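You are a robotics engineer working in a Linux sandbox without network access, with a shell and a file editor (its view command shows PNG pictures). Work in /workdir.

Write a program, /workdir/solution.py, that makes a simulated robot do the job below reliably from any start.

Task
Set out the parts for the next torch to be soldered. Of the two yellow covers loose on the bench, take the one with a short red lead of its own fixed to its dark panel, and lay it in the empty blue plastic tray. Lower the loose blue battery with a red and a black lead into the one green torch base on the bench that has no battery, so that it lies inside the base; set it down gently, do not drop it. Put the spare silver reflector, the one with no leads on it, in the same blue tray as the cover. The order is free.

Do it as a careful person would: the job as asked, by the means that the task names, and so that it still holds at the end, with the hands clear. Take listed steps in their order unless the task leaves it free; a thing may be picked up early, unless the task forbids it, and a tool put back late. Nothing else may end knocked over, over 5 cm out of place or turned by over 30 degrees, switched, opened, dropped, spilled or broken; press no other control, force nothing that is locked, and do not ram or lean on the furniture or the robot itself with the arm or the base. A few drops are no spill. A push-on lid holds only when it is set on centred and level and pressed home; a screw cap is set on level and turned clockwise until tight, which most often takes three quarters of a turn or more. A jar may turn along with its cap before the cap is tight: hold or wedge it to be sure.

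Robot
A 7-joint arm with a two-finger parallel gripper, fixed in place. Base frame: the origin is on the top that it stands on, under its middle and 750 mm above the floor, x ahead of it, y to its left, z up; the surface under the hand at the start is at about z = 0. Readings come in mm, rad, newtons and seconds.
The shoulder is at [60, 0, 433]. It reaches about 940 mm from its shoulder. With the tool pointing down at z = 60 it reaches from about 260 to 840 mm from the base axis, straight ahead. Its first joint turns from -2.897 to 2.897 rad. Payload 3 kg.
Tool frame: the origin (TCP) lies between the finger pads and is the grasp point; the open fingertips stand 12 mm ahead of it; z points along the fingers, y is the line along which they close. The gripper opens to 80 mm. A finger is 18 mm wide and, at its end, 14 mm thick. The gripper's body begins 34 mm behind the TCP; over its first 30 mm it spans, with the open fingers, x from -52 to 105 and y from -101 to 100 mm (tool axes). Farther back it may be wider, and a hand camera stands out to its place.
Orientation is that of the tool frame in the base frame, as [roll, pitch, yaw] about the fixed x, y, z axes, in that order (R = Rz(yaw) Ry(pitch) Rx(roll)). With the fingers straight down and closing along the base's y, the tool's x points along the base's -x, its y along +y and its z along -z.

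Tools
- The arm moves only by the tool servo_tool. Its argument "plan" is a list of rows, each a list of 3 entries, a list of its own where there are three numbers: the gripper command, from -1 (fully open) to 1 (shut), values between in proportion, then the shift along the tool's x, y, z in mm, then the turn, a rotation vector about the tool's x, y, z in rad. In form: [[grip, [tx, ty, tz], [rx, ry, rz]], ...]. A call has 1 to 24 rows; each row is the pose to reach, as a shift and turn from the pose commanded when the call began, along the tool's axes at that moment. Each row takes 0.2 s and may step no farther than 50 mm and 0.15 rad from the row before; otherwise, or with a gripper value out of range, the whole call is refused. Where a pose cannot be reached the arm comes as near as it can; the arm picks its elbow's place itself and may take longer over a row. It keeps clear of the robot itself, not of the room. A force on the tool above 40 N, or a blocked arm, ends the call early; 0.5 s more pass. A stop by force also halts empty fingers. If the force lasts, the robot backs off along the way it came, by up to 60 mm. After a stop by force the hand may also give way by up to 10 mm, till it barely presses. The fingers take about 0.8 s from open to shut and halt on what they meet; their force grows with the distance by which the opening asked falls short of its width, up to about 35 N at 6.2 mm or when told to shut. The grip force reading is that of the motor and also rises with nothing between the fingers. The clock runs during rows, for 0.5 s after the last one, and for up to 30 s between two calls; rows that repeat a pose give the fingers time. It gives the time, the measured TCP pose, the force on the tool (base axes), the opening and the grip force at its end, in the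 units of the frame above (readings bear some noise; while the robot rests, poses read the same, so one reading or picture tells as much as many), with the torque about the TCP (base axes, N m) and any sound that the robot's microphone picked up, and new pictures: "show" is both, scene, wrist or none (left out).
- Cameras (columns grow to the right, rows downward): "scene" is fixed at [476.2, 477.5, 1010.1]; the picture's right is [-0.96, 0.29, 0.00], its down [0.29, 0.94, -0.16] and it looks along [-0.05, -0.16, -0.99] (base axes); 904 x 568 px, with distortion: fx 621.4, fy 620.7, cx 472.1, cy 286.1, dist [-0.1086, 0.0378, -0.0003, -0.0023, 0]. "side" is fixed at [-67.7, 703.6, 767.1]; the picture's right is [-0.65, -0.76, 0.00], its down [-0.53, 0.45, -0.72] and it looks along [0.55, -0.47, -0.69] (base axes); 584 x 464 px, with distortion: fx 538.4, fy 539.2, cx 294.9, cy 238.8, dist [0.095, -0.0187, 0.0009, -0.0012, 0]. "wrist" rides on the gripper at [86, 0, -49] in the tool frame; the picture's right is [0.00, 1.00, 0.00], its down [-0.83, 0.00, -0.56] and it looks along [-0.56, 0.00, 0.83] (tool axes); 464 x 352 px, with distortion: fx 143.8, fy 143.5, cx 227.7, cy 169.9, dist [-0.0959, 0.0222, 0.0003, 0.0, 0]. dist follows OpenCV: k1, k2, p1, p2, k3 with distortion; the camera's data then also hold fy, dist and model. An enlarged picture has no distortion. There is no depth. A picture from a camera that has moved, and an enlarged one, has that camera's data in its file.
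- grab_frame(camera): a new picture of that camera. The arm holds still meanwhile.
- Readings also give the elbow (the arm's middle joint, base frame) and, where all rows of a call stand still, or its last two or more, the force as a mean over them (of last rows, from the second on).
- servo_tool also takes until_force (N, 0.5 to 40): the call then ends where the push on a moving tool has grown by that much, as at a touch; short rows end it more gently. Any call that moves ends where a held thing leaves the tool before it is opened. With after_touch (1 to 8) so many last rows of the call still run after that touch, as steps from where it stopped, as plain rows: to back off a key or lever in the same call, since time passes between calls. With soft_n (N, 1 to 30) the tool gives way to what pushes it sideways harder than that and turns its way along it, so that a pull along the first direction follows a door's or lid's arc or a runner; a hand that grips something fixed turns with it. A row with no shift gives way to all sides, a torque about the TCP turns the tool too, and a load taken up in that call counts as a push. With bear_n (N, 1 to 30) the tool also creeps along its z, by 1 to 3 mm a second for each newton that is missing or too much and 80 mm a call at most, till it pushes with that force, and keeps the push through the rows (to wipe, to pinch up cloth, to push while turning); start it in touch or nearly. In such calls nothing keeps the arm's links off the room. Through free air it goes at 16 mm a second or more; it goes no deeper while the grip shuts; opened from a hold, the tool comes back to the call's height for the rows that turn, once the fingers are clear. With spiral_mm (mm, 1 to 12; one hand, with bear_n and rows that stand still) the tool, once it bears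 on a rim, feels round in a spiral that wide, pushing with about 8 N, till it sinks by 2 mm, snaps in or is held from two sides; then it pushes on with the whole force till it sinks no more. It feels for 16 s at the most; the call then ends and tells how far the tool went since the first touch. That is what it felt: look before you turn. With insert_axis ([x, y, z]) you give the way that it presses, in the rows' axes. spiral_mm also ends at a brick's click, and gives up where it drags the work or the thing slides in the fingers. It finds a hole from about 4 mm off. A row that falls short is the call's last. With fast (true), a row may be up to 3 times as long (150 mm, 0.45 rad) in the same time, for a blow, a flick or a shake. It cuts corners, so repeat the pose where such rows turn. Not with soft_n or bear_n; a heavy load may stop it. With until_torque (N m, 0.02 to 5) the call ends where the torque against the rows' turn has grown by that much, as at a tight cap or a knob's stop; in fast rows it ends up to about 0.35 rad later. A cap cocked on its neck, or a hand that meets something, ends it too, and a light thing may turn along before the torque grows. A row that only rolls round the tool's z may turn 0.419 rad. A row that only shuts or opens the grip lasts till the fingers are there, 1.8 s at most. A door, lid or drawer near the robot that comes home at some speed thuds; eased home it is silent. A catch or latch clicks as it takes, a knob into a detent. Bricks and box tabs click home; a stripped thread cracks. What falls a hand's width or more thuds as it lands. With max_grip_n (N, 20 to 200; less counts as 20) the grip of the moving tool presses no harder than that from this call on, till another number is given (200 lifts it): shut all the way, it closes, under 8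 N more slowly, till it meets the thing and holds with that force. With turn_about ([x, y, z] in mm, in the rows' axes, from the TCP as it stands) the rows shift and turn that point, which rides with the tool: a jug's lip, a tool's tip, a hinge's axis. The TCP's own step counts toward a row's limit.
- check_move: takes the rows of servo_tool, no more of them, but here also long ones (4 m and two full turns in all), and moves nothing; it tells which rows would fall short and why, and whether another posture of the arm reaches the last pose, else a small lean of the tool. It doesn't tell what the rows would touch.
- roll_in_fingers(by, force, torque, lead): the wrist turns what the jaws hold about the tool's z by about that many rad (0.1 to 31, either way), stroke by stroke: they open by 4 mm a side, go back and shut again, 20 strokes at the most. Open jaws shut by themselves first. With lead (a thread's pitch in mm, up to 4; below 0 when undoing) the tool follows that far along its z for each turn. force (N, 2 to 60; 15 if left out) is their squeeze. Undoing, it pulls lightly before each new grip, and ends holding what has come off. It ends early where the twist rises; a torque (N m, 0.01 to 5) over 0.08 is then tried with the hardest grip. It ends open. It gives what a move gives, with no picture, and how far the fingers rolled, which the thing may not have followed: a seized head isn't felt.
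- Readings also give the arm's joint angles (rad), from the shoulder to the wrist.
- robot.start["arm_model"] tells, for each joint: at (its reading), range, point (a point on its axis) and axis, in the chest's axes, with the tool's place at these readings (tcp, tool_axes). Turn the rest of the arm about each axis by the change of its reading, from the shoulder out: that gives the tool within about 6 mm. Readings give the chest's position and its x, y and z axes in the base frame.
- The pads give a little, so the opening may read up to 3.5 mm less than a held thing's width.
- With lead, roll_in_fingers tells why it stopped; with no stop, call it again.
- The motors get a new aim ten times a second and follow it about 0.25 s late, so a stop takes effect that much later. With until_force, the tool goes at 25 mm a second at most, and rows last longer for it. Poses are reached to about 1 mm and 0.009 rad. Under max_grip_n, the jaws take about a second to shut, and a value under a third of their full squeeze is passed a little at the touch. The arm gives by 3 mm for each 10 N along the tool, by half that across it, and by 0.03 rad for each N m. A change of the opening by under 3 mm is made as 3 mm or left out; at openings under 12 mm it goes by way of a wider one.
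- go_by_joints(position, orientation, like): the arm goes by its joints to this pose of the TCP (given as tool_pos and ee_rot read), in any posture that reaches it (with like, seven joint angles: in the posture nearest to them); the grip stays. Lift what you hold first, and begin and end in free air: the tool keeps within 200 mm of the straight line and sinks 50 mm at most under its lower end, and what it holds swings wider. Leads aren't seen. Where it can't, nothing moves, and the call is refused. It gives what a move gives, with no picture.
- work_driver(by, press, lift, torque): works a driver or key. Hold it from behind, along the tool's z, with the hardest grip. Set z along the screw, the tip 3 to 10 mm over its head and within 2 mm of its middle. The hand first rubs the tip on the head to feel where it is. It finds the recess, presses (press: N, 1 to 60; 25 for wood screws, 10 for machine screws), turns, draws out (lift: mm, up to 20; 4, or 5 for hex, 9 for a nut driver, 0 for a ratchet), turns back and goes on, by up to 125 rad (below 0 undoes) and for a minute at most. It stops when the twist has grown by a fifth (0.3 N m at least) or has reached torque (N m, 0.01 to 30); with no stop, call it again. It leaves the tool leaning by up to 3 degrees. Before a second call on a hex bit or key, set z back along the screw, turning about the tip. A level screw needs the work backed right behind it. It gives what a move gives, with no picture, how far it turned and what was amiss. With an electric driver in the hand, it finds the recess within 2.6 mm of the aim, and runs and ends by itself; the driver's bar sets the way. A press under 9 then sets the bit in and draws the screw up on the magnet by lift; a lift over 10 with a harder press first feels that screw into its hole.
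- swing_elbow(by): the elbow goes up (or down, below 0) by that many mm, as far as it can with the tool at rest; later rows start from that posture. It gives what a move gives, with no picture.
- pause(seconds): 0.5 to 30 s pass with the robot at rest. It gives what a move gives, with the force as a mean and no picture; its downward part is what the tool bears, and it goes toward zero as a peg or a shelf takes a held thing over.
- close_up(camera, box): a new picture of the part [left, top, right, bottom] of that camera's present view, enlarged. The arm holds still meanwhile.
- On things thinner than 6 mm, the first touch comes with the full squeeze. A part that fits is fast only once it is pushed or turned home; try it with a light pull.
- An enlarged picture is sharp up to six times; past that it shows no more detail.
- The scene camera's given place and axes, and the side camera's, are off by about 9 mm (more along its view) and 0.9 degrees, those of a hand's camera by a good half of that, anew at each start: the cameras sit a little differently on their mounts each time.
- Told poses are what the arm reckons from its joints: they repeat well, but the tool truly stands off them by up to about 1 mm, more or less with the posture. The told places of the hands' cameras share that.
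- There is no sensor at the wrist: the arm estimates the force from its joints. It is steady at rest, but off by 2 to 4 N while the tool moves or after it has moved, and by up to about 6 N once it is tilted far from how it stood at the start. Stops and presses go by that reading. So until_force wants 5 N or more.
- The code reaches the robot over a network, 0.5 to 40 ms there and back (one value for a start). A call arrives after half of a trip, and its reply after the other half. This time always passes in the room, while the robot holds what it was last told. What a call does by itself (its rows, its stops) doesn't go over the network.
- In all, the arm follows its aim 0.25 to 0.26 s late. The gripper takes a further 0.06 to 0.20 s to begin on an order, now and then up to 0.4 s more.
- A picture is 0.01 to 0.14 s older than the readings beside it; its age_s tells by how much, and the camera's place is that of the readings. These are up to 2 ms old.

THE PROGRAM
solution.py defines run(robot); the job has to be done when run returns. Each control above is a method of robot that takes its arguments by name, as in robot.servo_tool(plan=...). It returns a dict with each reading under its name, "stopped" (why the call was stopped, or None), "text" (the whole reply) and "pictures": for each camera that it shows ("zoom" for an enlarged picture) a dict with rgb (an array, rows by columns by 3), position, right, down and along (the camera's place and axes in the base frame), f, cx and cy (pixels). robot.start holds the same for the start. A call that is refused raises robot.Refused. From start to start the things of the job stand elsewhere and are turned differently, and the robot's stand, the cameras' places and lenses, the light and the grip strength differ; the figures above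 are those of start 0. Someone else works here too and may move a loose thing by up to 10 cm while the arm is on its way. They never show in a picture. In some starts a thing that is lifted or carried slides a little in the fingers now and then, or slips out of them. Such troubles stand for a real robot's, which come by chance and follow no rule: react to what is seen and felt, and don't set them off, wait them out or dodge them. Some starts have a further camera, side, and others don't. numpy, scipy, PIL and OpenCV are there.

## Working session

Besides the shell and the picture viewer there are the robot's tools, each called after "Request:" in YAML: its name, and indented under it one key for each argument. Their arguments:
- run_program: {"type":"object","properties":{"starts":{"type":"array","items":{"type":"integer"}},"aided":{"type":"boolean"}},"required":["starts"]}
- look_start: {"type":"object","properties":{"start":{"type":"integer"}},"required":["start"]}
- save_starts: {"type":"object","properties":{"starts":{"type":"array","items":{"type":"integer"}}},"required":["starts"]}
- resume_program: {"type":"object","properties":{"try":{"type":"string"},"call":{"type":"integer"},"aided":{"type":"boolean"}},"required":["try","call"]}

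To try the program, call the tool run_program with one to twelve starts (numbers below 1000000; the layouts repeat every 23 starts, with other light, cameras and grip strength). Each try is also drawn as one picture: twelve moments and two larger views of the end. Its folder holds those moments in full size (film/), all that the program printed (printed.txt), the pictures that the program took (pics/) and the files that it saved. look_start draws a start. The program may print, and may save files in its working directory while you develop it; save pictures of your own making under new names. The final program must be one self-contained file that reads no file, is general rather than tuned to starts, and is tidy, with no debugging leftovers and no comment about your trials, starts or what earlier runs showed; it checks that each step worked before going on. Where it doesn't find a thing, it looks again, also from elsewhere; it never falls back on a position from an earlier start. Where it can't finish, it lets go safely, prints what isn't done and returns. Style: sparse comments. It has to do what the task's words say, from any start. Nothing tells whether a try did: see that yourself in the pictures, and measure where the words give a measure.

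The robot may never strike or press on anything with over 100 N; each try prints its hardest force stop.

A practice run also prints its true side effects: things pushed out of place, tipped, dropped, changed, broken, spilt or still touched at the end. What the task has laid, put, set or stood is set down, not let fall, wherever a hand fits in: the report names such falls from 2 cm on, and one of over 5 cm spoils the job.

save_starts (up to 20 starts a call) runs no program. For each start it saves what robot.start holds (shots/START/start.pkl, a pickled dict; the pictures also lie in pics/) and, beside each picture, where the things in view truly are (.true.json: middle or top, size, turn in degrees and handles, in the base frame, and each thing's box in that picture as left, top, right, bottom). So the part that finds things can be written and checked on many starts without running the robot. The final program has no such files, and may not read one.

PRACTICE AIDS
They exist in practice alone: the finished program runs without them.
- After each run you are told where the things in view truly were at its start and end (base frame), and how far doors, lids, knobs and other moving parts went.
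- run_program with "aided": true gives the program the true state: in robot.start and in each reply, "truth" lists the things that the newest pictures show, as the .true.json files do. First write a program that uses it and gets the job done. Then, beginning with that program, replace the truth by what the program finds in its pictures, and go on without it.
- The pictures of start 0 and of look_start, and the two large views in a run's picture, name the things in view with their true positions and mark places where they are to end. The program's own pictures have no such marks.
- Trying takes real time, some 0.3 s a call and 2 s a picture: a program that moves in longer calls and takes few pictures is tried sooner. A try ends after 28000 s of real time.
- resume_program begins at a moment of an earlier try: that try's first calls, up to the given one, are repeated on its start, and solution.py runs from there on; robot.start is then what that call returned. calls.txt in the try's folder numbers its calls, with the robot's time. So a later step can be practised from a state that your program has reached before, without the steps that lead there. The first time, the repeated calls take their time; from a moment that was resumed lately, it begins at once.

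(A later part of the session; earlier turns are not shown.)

```bash
cd /workdir; ls; ls runs; cat dev/p1.py
```

```text
dev
pics
runs
shots
solution.py
start0
003_start0
004_start1
005_start3
005_start7
006_start17
007_start17
008_start17
009_start12
009_start14
009_start2
009_start21
009_start30
009_start33
009_start5
009_start9
010_start9
011_start12
011_start21
011_start30
011_start37
011_start5
012_start17
013_start17
"""Sets out torch parts: cover and reflector into the tray, battery into the empty base.

Lengths are in mm, angles in rad. A part's frame has x towards its head and z up.
"""
from collections import namedtuple
from copy import copy
from functools import cached_property
from itertools import product

import cv2
import numpy as np
from scipy.linalg import eigh
from scipy.ndimage import maximum_filter
from scipy.optimize import least_squares
from scipy.spatial.transform import Rotation

deg = np.radians
UP = np.array([0., 0., 1.])


# ---------------------------------------------------------------- geometry

def unit(angle):
    return np.array([np.cos(angle), np.sin(angle), 0.])


def wrap(angle):
    return (angle + np.pi) % (2 * np.pi) - np.pi


def ramp(x, lo, hi):
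    return np.clip((x - lo) / (hi - lo), 0, 1)


def between(x, lo, hi):
    return (x > lo) & (x < hi)


def circle(radius, n=12):
    return np.array([radius * unit(a) for a in np.linspace(0, 2 * np.pi, n, endpoint=False)])


def block(xs, ys, zs):
    return np.array(list(product(xs, ys, zs)), float)


class Pose:
    def __init__(self, p=(0, 0, 0), R=np.eye(3)):
        self.p, self.R = np.array(p, float), np.array(R, float)

    @staticmethod
    def at(p, yaw=0., pitch=0., roll=0.):
        """A positive pitch raises the x axis."""
        return Pose(p, Rotation.from_euler('ZYX', [yaw, -pitch, roll]).as_matrix())

    @staticmethod
    def twist(x):
        return Pose(x[:3], Rotation.from_rotvec(x[3:]).as_matrix())

    def __matmul__(self, other):
        return Pose(self(other.p), self.R @ other.R)

    def __call__(self, points):
        return np.asarray(points, float) @ self.R.T + self.p

    def __add__(self, shift):
        return Pose(self.p + shift, self.R)

    @property
    def inv(self):
        return Pose(-self.R.T @ self.p, self.R.T)

    @property
    def yaw(self):
        return np.arctan2(self.R[1, 0], self.R[0, 0])

    @property
    def pitch(self):
        return np.arcsin(np.clip(self.R[2, 0], -1, 1))

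    def apart(self, other):
        return np.linalg.norm(self.p - other.p), Rotation.from_matrix(self.R.T @ other.R).magnitude()


def apart_xy(a, b):
    return np.hypot(a[0] - b[0], a[1] - b[1])


# ---------------------------------------------------------------- pictures

class View:
    """A picture, its camera's pose and soft colour classes."""

    def __init__(self, picture, camera=None):
        self.rgb = np.asarray(picture['rgb'])
        self.camera = camera or Pose(picture['position'],
                                     np.array([picture['right'], picture['down'], picture['along']]).T)
        self.f = np.array([picture['f'], picture.get('fy', picture['f'])])
        self.centre = np.array([picture['cx'], picture['cy']])
        self.dist = np.array(picture.get('dist', np.zeros(5)), float)
        self.size = np.array(self.rgb.shape[1::-1])
        self.screens = []

    def project(self, points):
        q = self.camera.inv(points)
        n = q[..., :2] / np.maximum(q[..., 2:], 1.)
        x, y = n[..., 0], n[..., 1]
        k1, k2, p1, p2, k3 = self.dist
        r = np.minimum(x * x + y * y, 9.)
        gain = 1 + r * (k1 + r * (k2 + r * k3))
        n = np.stack([x * gain + 2 * p1 * x * y + p2 * (r + 2 * x * x),
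                      y * gain + 2 * p2 * x * y + p1 * (r + 2 * y * y)], -1)
        return np.clip(self.centre + self.f * n, -2e4, 2e4)

    def scale(self, point):
        return self.f[0] / max(self.camera.inv(point)[2], 20.)

    def hull(self, points):
        return cv2.convexHull(self.project(points).astype(np.float32))

    def behind(self, solids):
        view = copy(self)
        view.screens = self.screens + list(solids)
        view.__dict__.pop('open', None)
        return view

    @cached_property
    def open(self):
        """Where the hand and what it holds do not hide the bench."""
        mask = np.ones(self.rgb.shape[:2], np.float32)
        for points in self.screens:
            cv2.fillConvexPoly(mask, self.hull(points).round().astype(np.int32), 0.)
        return mask

    @cached_property
    def colours(self):
        rgb = cv2.GaussianBlur(self.rgb.astype(np.float32), (0, 0), .7)
        r, g, b = np.moveaxis(np.log(rgb + 10), -1, 0)
        u, v = r - g, b - g
        grey = ramp(np.abs(u), .36, .22) * ramp(np.abs(v), .3, .18)
        return {
            'yellow': ramp(v, -.35, -.8) * ramp(u, -.4, -.2) * ramp(u, .36, .22),
            'green': ramp(v, -.08, -.36) * ramp(u, -.08, -.25),
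            'blue': ramp(v, .12, .28),
            'cell': ramp(v, .08, .22) * ramp(u, -.6, -.4),
            'white': ramp(rgb[..., 0], 90, 170) * grey,
            'red': ramp(u, .3, .6) * ramp(v, -.45, -.25),
            'dark': ramp(rgb[..., 1], 110, 70) * grey,
            'mat': ramp(u, -.3, -.45) * ramp(np.abs(v - .04), .22, .14),
        }

    def read(self, image, pixels):
        pixels = pixels.astype(np.float32)
        return cv2.remap(image, pixels[..., 0], pixels[..., 1], cv2.INTER_LINEAR)

    def sample(self, colour, points):
        """The colour class at a grid of points in space."""
        image, pixels = self.colours[colour] * self.open, self.project(points)
        step = np.linalg.norm(np.diff(pixels, axis=1)[len(pixels) // 2, pixels.shape[1] // 2 - 1])
        if 1.5 < step < 40:
            image = cv2.GaussianBlur(image, (0, 0), .4 * step)
        return self.read(image, pixels)


def sheet(pose, half_x, half_y, step):
    """A grid of points on the pose's xy plane, with their x and y."""
    nx, ny = int(half_x / step), int(half_y / step)
    x, y = np.meshgrid(np.arange(-nx, nx + 1) * step, np.arange(-ny, ny + 1) * step)
    return pose(np.dstack([x, y, 0 * x])), x, y


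# ---------------------------------------------------------------- shapes

# solids: convex point sets; edges: which outline points can be trusted.
Shape = namedtuple('Shape', 'solids colour radius edges', defaults=[lambda points: True])
# A way of lying: the frame's height and pitch, and the colours seen from above at a height.
Lie = namedtuple('Lie', 'z pitch seen_at yaws pattern')

SHELL_SLOPE = deg(4)
SHELL_X, SHELL_Y = [-83.2, 36, 40, 46, 56, 70, 82], [20.3, 20.9, 24.1, 26.3, 27.4, 27.5, 26.5]
LEAD_PAD = np.array([27., -8., 13.])
BAY = np.array([-34.3, -4., 14.])
TRAY_HALF, TRAY_FLOOR = np.array([100., 70.]), 3.
CELL_HALF, CELL_R = 32.5, 9.
RIM_R, RIM_Z = 23., 28.


def rim_height(x):
    return 21.2 + np.tan(SHELL_SLOPE) * x


def shell_solids():
    body = [[x, s * (y - inset), rim_height(x) - depth] for x, y in zip(SHELL_X[:2], SHELL_Y)
            for s in (-1, 1) for inset, depth in ((0, 0), (2.3, 14))]
    head = [[x, y * np.cos(a), rim_height(x) - y * np.sin(a)] for x, y in zip(SHELL_X[1:], SHELL_Y[1:])
            for a in np.linspace(0, np.pi, 13)]
    return [np.array(body), np.array(head)]


def drum(half, radius):
    return np.array([[x, y, z] for x in (-half, half) for y, z, _ in circle(radius, 40)])


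def box_gap(x, y, half_x, half_y):
    return np.maximum(np.abs(x) - half_x, np.abs(y) - half_y)


def shell_gap(x, y):
    return box_gap(x, y, 83, np.interp(x, SHELL_X, SHELL_Y))


def cover_pattern(x, y):
    gap, panel = shell_gap(x, y), box_gap(x + 10, y, 44, 14)
    return [('yellow', .8, (gap < 0) & (panel > 2)), ('dark', .2, panel < -4),
            ('yellow', -.3, panel < -4), ('yellow', -.8, between(gap, 4, 12))]


def base_pattern(x, y):
    gap = shell_gap(x, y)
    return [('green', .9, gap < -1), ('white', .1, box_gap(x + 74, y, 4, 13) < 0),
            ('green', -.9, between(gap, 4, 13))]


def tray_pattern(x, y):
    gap = box_gap(x, y, *TRAY_HALF)
    return [('blue', .7, between(gap, -14, -1)), ('blue', .3, gap < -14), ('blue', -1, between(gap, 4, 16))]


def cell_pattern(x, y):
    gap = box_gap(x, y, CELL_HALF, CELL_R)
    return [('cell', 1, gap < -1), ('cell', -1, between(gap, 2, 9))]


def ring_pattern(squash):
    def pattern(x, y):
        r = np.hypot(x / squash, y)
        return [('white', 1, between(r, RIM_R - 4, RIM_R)), ('white', -1.2, between(r, RIM_R + 3, RIM_R + 9))]
    return pattern


SHAPES = {
    'cover': Shape(shell_solids(), 'yellow', 88, lambda points: points[:, 0] < 76),
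    'base': Shape(shell_solids(), 'green', 88, lambda points: points[:, 0] < 76),
    'tray': Shape([block([-100, 100], [-70, 70], [0, 30])], 'blue', 124),
    'battery': Shape([drum(CELL_HALF, CELL_R)], 'cell', 35),
    'reflector': Shape([drum(1.4, RIM_R)], 'white', 24),
}
# The reflector's frame lies in its rim, with x out of its mouth.
LIES = {
    'cover': [Lie(0, 0, 16, range(0, 360, 10), cover_pattern)],
    'base': [Lie(0, 0, 17, range(0, 360, 10), base_pattern)],
    'tray': [Lie(0, 0, 22, range(0, 180, 5), tray_pattern)],
    'battery': [Lie(CELL_R, 0, CELL_R, range(0, 180, 10), cell_pattern)],
    'reflector': [Lie(RIM_Z - 1.4, deg(90), RIM_Z, [0], ring_pattern(1.)),
                  Lie(20.5, deg(27), 21, range(0, 360, 15), ring_pattern(.45)),
                  Lie(1.4, deg(-90), 3, [0], ring_pattern(1.))],
}


def spot(view, name, centre, reach, step, lies, least=.3, most=10):
    """Likely poses of a part within reach of centre, best first, as (score, pose)."""
    rim = SHAPES[name].radius + 16
    _, kx, ky = sheet(Pose(), rim, rim, step)
    found = []
    for lie in lies:
        points = sheet(Pose([centre[0], centre[1], lie.seen_at]), reach + rim, reach + rim, step)[0]
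        colours = sorted({term[0] for term in lie.pattern(kx, ky)})
        image = np.dstack([view.sample(c, points) for c in colours])
        scores = []
        for yaw in deg(list(lie.yaws)):
            kernel = np.zeros(kx.shape + (len(colours),), np.float32)
            c, s = np.cos(yaw), np.sin(yaw)
            for colour, weight, area in lie.pattern(c * kx + s * ky, c * ky - s * kx):
                kernel[..., colours.index(colour)] += weight * area / max(area.sum(), 1)
            scores.append(cv2.matchTemplate(image, kernel, cv2.TM_CCORR))
        best, turn = np.max(scores, 0), np.argmax(scores, 0)
        pad = len(kx) // 2
        for i, j in np.argwhere((best > least) & (best == maximum_filter(best, int(36 / step)))):
            p = np.r_[points[i + pad, j + pad, :2], lie.z]
            if apart_xy(p, centre) <= reach:
                found.append((float(best[i, j]), Pose.at(p, deg(lie.yaws[turn[i, j]]), lie.pitch)))
    kept = []
    for score, pose in sorted(found, key=lambda f: -f[0]):
        if all(apart_xy(pose.p, other.p) > max(.6 * SHAPES[name].radius, 22) for _, other in kept):
            kept.append((score, pose))
    return kept[:most]


def outline(view, shape, pose, spacing):
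    """Points on a shape's silhouette, in its own frame, and their outward normals in the picture."""
    hulls = [view.hull(pose(solid)) for solid in shape.solids]
    points, normals = [], []
    for k, solid in enumerate(shape.solids):
        pixels = view.project(pose(solid))
        order = cv2.convexHull(pixels.astype(np.float32), returnPoints=False)[:, 0]
        corners = solid[order]
        lengths = np.linalg.norm(np.roll(corners, -1, 0) - corners, axis=1)
        ends = np.cumsum(lengths)
        s = np.arange(spacing / 2, ends[-1], spacing)
        i = np.searchsorted(ends, s)
        along = corners[(i + 1) % len(order)] - corners[i]
        p = corners[i] + along * (1 - (ends[i] - s) / lengths[i])[:, None]
        q = view.project(pose(p))
        t = view.project(pose(p + along * .01)) - q
        n = t[:, ::-1] * [1, -1] / np.maximum(np.linalg.norm(t, axis=1, keepdims=True), 1e-9)
        n *= np.sign(((q - pixels.mean(0)) * n).sum(1))[:, None]
        free = [all(cv2.pointPolygonTest(h, (float(x), float(y)), False) < 0
                    for m, h in enumerate(hulls) if m != k) for x, y in q + 2 * n]
        keep = np.array(free) & shape.edges(p)
        points.append(p[keep])
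        normals.append(n[keep])
    return np.vstack(points), np.vstack(normals)


def find_edges(view, shape, pose, reach, spacing):
    """For each visible outline point, the nearest place where the shape's colour ends."""
    points, normals = outline(view, shape, pose, spacing)
    pixels = view.project(pose(points))
    scale = view.scale(pose(points.mean(0)))
    margin = np.array([-1, 0, 1]) * max(1.2 * scale, 2)
    seen = view.read(view.open, pixels[:, None] + normals[:, None] * margin[:, None]).min(1) > .99
    if seen.sum() < 6:
        return None
    points, normals, pixels = points[seen], normals[seen], pixels[seen]
    window, span = max(int(round(2.2 * scale)), 3), int(2 * reach * scale) + 3
    offsets = np.arange(-span - window, span + window + 1) / 2
    lines = pixels[:, None] + normals[:, None] * offsets[:, None]
    profile = view.read(view.colours[shape.colour], lines)
    kernel = np.r_[np.arange(1, window + 1), 0, -np.arange(window, 0, -1)] / (window * (window + 1) / 2)
    step = cv2.filter2D(profile * 1., -1, kernel[None]) * (view.read(view.open, lines) > .99)
    step, offsets = step[:, window:-window], offsets[window:-window]
    best = np.argmax(step * np.exp(-.6 * (offsets / offsets[-1]) ** 2), 1)
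    near = np.abs(np.arange(len(offsets)) - best[:, None]) <= window // 2 + 1
    peak = (step * near).max(1)
    weight = np.maximum(step - .7 * peak[:, None], 0) * near + 1e-9 * near
    shift = (weight * offsets).sum(1) / weight.sum(1)
    return points, normals, pixels + normals * shift[:, None], ramp(peak, .12, .45), scale


def fit(sights, start, sigma, reaches=(9, 5, 2.5, 1.5), spacing=2.5):
    """Moves a shape from start until its outline lies on the edges in (view, shape) pairs.

    sigma is the expected error of start in its own frame. Returns the pose and the share
    of the visible outline that lies on an edge, in the direction where that is least.
    """
    sigma = np.array(sigma, float)
    free = sigma > 0

    def placed(x):
        full = np.zeros(6)
        full[free] = x * sigma[free]
        return start @ Pose.twist(full)

    def misses(pose):
        return np.concatenate([((view.project(pose(p)) - target) * n).sum(1) / scale
                               for view, (p, n, target, _, scale) in edges])

    x = np.zeros(free.sum())
    for reach in reaches:
        edges = [(view, find_edges(view, shape, placed(x), reach, spacing)) for view, shape in sights]
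        edges = [(view, e) for view, e in edges if e is not None]
        if not edges:
            return start, 0.
        trust = np.concatenate([e[3] for _, e in edges])
        for _ in range(3):
            weight = np.sqrt(trust / (1 + (misses(placed(x)) / (.3 * reach)) ** 2)) / .6
            x = least_squares(lambda y: np.r_[weight * misses(placed(y)), y], x, max_nfev=6).x
    pose = placed(x)
    miss = misses(pose)
    slopes = np.array([misses(pose + shift) - miss for shift in np.eye(3)[:2]])
    on_edge = (np.abs(miss) < 1.2) & (trust > .4)
    share = eigh(slopes * on_edge @ slopes.T + np.eye(2), slopes @ slopes.T + np.eye(2), eigvals_only=True)[0]
    return pose, float(min(share, on_edge.mean()))


# ---------------------------------------------------------------- telling look-alikes apart

def level(pose, z):
    return Pose.at([pose.p[0], pose.p[1], z], pose.yaw)


def coverage(view, colour, pose, area, half=110):
    """The share of an area on the pose's plane that has the colour."""
    points, x, y = sheet(pose, half, half, 2.)
    inside = area(x, y)
    return float(view.sample(colour, points)[inside].mean())


def lead_run(view, pose, radii, area=lambda x, y: True):
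    """The share of circles round the pose that a red lead crosses."""
    points, x, y = sheet(pose, max(radii) + 1, max(radii) + 1, .5)
    red, r = view.sample('red', points) * area(x, y), np.hypot(x, y)
    return float(np.mean([red[np.abs(r - radius) < 1].max() for radius in radii]))


def on_bench(view, name, pose):
    """How far the part is ringed by the bench's mat or the tray's floor."""
    gap = {'tray': lambda x, y: box_gap(x, y, *TRAY_HALF),
           'battery': lambda x, y: box_gap(x, y, CELL_HALF, CELL_R),
           'reflector': lambda x, y: np.hypot(x, y) - RIM_R}.get(name, shell_gap)
    grounds = ['mat'] if name == 'tray' else ['mat', 'blue']
    return sum(coverage(view, ground, level(pose, 8), lambda x, y: between(gap(x, y), 8, 26), 130)
               for ground in grounds)


def has_own_lead(view, cover):
    inside = lambda x, y: np.abs(y + LEAD_PAD[1]) < 15
    return ramp(lead_run(view, cover @ Pose(LEAD_PAD), range(4, 30, 2), inside), .45, .8)


def is_empty(view, base):
    return ramp(coverage(view, 'cell', base @ Pose(BAY), lambda x, y: box_gap(x, y, 30, 12) < 0, 32), .3, .1)


def is_loose(view, battery):
    sides = [coverage(view, 'green', level(battery, 16),
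                      lambda x, y: (np.abs(x) < 30) & between(side * y, 10, 18), 32) for side in (-1, 1)]
    return ramp(min(sides) + .3 * max(sides), .6, .3)


def has_no_leads(view, reflector):
    return ramp(lead_run(view, level(reflector, 22), range(25, 37, 2)), .8, .4)


def leads_first(view, battery):
    """The battery's pose with x towards its leads, as far as they show."""
    flipped = battery @ Pose.at([0, 0, 0], np.pi)
    red = [lead_run(view, level(pose @ Pose([CELL_HALF, 0, 0]), pose.p[2]), range(4, 22, 2), lambda x, y: x > -6)
           for pose in (battery, flipped)]
    return flipped if red[1] > red[0] + .1 else battery


IS_RIGHT = {'cover': has_own_lead, 'base': is_empty, 'battery': is_loose, 'reflector': has_no_leads,
            'tray': lambda view, tray: 1.}
```

```bash
cd /workdir; cat dev/p2.py
```

```text
# ---------------------------------------------------------------- arm

class Setback(Exception):
    """A step did not go as planned."""


SHOULDER = np.array([60., 0., 433.])
WRIST_REACH = 718.


def tool_pose(p, heading, tilt=0., lean=0.):
    """Fingers down; tilt swings them towards the heading, which is the camera's side."""
    return Pose.at(p, heading, tilt, np.pi + lean)


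def bearing(p):
    return np.arctan2(p[1], p[0] - SHOULDER[0])


def polar(pose):
    """Bearing, radius, height, heading against the bearing, tilt and lean."""
    heading = (pose.yaw - bearing(pose.p) - deg(45)) % (2 * np.pi) + deg(45)
    lean = np.arctan2(-pose.R[2, 1], -pose.R[2, 2])
    return np.array([bearing(pose.p), apart_xy(pose.p, SHOULDER), pose.p[2], heading, pose.pitch, lean])


def from_polar(c):
    return tool_pose([SHOULDER[0], 0, c[2]] + c[1] * unit(c[0]), c[0] + c[3], c[4], c[5])


def route(start, goal, step=40., turn=.13):
    """Poses on a way round the arm's first axis, so that the wrist never winds past its stops."""
    a, b = polar(start), polar(goal)
    d = b - a
    length = np.linalg.norm(d[:3] * [max(a[1], b[1]), 1, 1])
    n = int(max(length / step, np.linalg.norm([d[0] + d[3], d[4], d[5]]) / turn)) + 1
    return [from_polar(a + d * k / n) for k in range(1, n + 1)]


def strain(pose):
    """How awkward a tool pose is for the arm; infinite if it is out of reach."""
    angle, radius, _, heading = polar(pose)[:4]
    z = pose.R[:, 2]
    back = pose.p - 207 * z - SHOULDER
    stretch = np.hypot(np.linalg.norm(np.cross(back, z)) - 88, back @ z)
    if stretch > WRIST_REACH or radius < 215 or not deg(66) < heading < deg(384):
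        return np.inf
    outward = z @ unit(angle) - .08 - .55 * ramp(radius, 520, 760)
    return (2 * ramp(stretch, WRIST_REACH - 16, WRIST_REACH) + 40 * max(outward, 0)
            + 2 * ramp(abs(heading - deg(225)), deg(120), deg(160)))


def finger_solids(opening):
    solids = []
    for side in (-1, 1):
        y = lambda *widths: side * (opening / 2 + np.array(widths))
        solids.append(block([-9.5, 9.5], y(-.5, 15), [-6, 12]))
        solids.append(np.vstack([block([-11, 11], y(6, 17), [-5]), block([-12, 12], y(8, 38), [-34])]))
    return solids


def pad_solids(opening):
    """What the hand's camera sees of the dark finger pads."""
    solids = []
    for side in (-1, 1):
        y = lambda *widths: side * (opening / 2 + np.array(widths))
        solids.append(block([8.75], y(0, 8.6), [-5.6, 10]))
        solids.append(np.vstack([block([-7.3, 8.75], y(0, 7.1), [-5.6]), block([-7.3, 8.75], y(0), [10])]))
    return solids


def fingertips(opening):
    return block([-7, 7], np.outer([-1, 1], opening / 2 + np.array([1, 7, 14])).ravel(), [12])


PALM = block([-20, 21], np.linspace(-101, 101, 11), [-33])
HAND = np.vstack([PALM, block([-52, -36, 80, 108], [-15, 15], [-44])])


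class Arm:
    def __init__(self, robot):
        self.robot, self.state = robot, robot.start
        self.grip = max(1 - self.width / 40, -1.)
        self.posture = np.array(robot.start['joint angles'], float)

    @property
    def pose(self):
        return Pose(self.state['tool_pos'], Rotation.from_euler('xyz', self.state['ee_rot']).as_matrix())

    @property
    def width(self):
        return float(self.state['width'])

    def rows(self, poses):
        here = self.pose.inv
        return [[self.grip, step.p.tolist(), Rotation.from_matrix(step.R).as_rotvec().tolist()]
                for step in (here @ pose for pose in poses)]

    def can_reach(self, goal):
        poses = route(self.pose, goal + 40 * UP, 90, .4) + [goal]
        return 'would fall short' not in self.robot.check_move(plan=self.rows(poses[-24:]))['text']

    def follow(self, poses, **options):
        """True if all poses were passed without a stop."""
        for k in range(0, len(poses), 24):
            self.state = self.robot.servo_tool(plan=self.rows(poses[k:k + 24]), **options)
            if self.state['stopped']:
                return False
        return True

    def go(self, *goals):
        poses = [self.pose]
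        for goal in goals:
            poses += route(poses[-1], goal)
        if not self.follow(poses[1:] + poses[-1:]):
            raise Setback('a move was stopped: ' + self.state['stopped'])
        distance, turn = self.pose.apart(goals[-1])
        if distance > 8 or turn > .06:
            raise Setback('a move fell short')

    def travel(self, goal, height):
        """Up to at least this height, across, and down to the goal."""
        ends = [pose + max(height - pose.p[2], 0) * UP for pose in (self.pose, goal)]
        self.go(*ends, goal)

    def rise(self, by):
        self.follow(route(self.pose, self.pose + by * UP, 12))

    def lower(self, goal, step, force):
        """Goes down till the goal or a lasting touch; returns the height still to go."""
        for _ in range(4):
            before = self.pose.p[2]
            if self.follow(route(self.pose, goal, step) + [goal], until_force=force):
                break
            if before - self.pose.p[2] < 1.5 or self.pose.p[2] - goal.p[2] < 2:
                break
        return self.pose.p[2] - goal.p[2]

    def set_opening(self, opening):
        self.grip = float(np.clip(1 - opening / 40, -1, 1))
        self.follow([self.pose] * 2)

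    def unwind(self):
        """Back to the posture of the start, turned towards where the hand is."""
        turn = bearing(self.pose.p)
        home = from_polar([turn, 480, 280, np.pi, 0, 0])
        like = np.r_[turn, self.posture[1:6], 0.]
        self.state = self.robot.go_by_joints(position=home.p.tolist(), like=like.tolist(),
                                             orientation=Rotation.from_matrix(home.R).as_euler('xyz').tolist())


class Cameras:
    def __init__(self, robot, arm):
        self.robot, self.arm, self.first = robot, arm, robot.start['pictures']
        self.mount = arm.pose.inv @ View(self.first['wrist']).camera
        self.correction, self.confidence = Pose(), 0.

    def fixed(self, camera):
        return View(self.robot.grab_frame(camera=camera)['pictures'][camera])

    def picture(self, points):
        if points is None:
            return self.robot.grab_frame(camera='wrist')['pictures']['wrist']
        view = View(self.first['wrist'], self.arm.pose @ self.mount @ self.correction)
        pixels = np.clip(view.project(points), 0, view.size)
        half = view.size / 2 * max((np.ptp(pixels, axis=0) / view.size).max(), 1 / 6)
        middle = np.clip((pixels.min(0) + pixels.max(0)) / 2, half, view.size - half)
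        box = np.r_[middle - half, middle + half].round().astype(int).tolist()
        return self.robot.close_up(camera='wrist', box=box)['pictures']['zoom']

    def wrist(self, points=None):
        """The hand camera's view, enlarged round the points if there are any."""
        view, tool = View(self.picture(points)), self.arm.pose
        view.camera = view.camera @ self.correction
        view.screens = [tool(solid) for solid in finger_solids(self.arm.width) + [np.vstack([PALM, PALM - 25 * UP])]]
        return view

    def calibrate(self):
        """Finds how the hand's camera really sits, from where it sees the finger pads."""
        opening = self.arm.width
        view = View(self.picture(self.arm.pose(block([-12, 12], [-opening / 2 - 18, opening / 2 + 18], [-12, 18]))), Pose())
        pads = Shape([self.mount.inv(solid) for solid in pad_solids(opening)], 'dark', 0,
                     lambda points: np.abs(self.mount(points)[:, 1]) > opening / 2 + 2.5)
        pose, share = fit([(view, pads)], Pose(), [5, 5, 5, .005, .005, .005], (14, 9, 5, 2.5, 1.5), 1.)
        if share > self.confidence:
            self.correction, self.confidence = pose.inv, share


class Bench:
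    """Rough heights of what stands about, judged from colours and sizes."""
    STEP, HALF = 4., 1100.
    FLAT, PART, FIXTURE, MACHINE = 3., 36., 58., 105.
    SPREAD = np.vstack([np.zeros((1, 3)), circle(4, 6), circle(9, 8)])[:, None, :2]

    def __init__(self):
        self.points = sheet(Pose(6 * UP), self.HALF, self.HALF, self.STEP)[0]
        self.heights = np.full(self.points.shape[:2], self.FIXTURE)

    def wider(self, mask, width):
        disc = cv2.getStructuringElement(cv2.MORPH_ELLIPSE, (int(width / self.STEP) | 1,) * 2)
        return cv2.morphologyEx(mask.astype(np.uint8), cv2.MORPH_OPEN, disc) > 0

    def note(self, view, reach, tray=None):
        pixels = view.project(self.points)
        seen = view.read(view.open, pixels) > .99
        seen &= np.linalg.norm(self.points[..., :2] - view.camera.p[:2], axis=2) < reach
        shows = {name: seen & (view.read(view.colours[name], pixels) > .5)
                 for name in ('mat', 'yellow', 'green', 'blue', 'dark')}
        taken = seen & ~shows['mat']
        foreign = taken & ~(shows['yellow'] | shows['green'] | shows['blue'])
        heights = np.select([self.wider(shows['dark'], 44), self.wider(foreign, 44), self.wider(taken, 12), taken],
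                            [self.MACHINE, self.FIXTURE, self.PART, self.FLAT], 0.)
        if tray is not None:
            x, y, _ = np.moveaxis(tray.inv(self.points), -1, 0)
            heights[shows['blue'] & (box_gap(x, y, *TRAY_HALF) < -4)] = 0.
        self.heights[seen] = heights[seen]

    def clear(self, view, solids):
        """Takes a thing off the map, with the ground that it hides in this view."""
        hidden = view.read(view.open - view.behind(solids).open, view.project(self.points)) > .01
        self.heights[cv2.dilate(hidden.astype(np.uint8), np.ones((3, 3))) > 0] = 0.

    def excess(self, points):
        """How far things may stand above each point, for several small shifts of the points."""
        cells = np.clip((points[:, :2] + self.SPREAD + self.HALF) / self.STEP + .5, 0, len(self.heights) - 1).astype(int)
        return self.heights[cells[..., 1], cells[..., 0]] - points[:, 2]

    def crowding(self, points):
        risk = ramp(self.excess(points), -2, 8)
        return 3 * risk.max(1).mean() + 3 * risk.mean()
```

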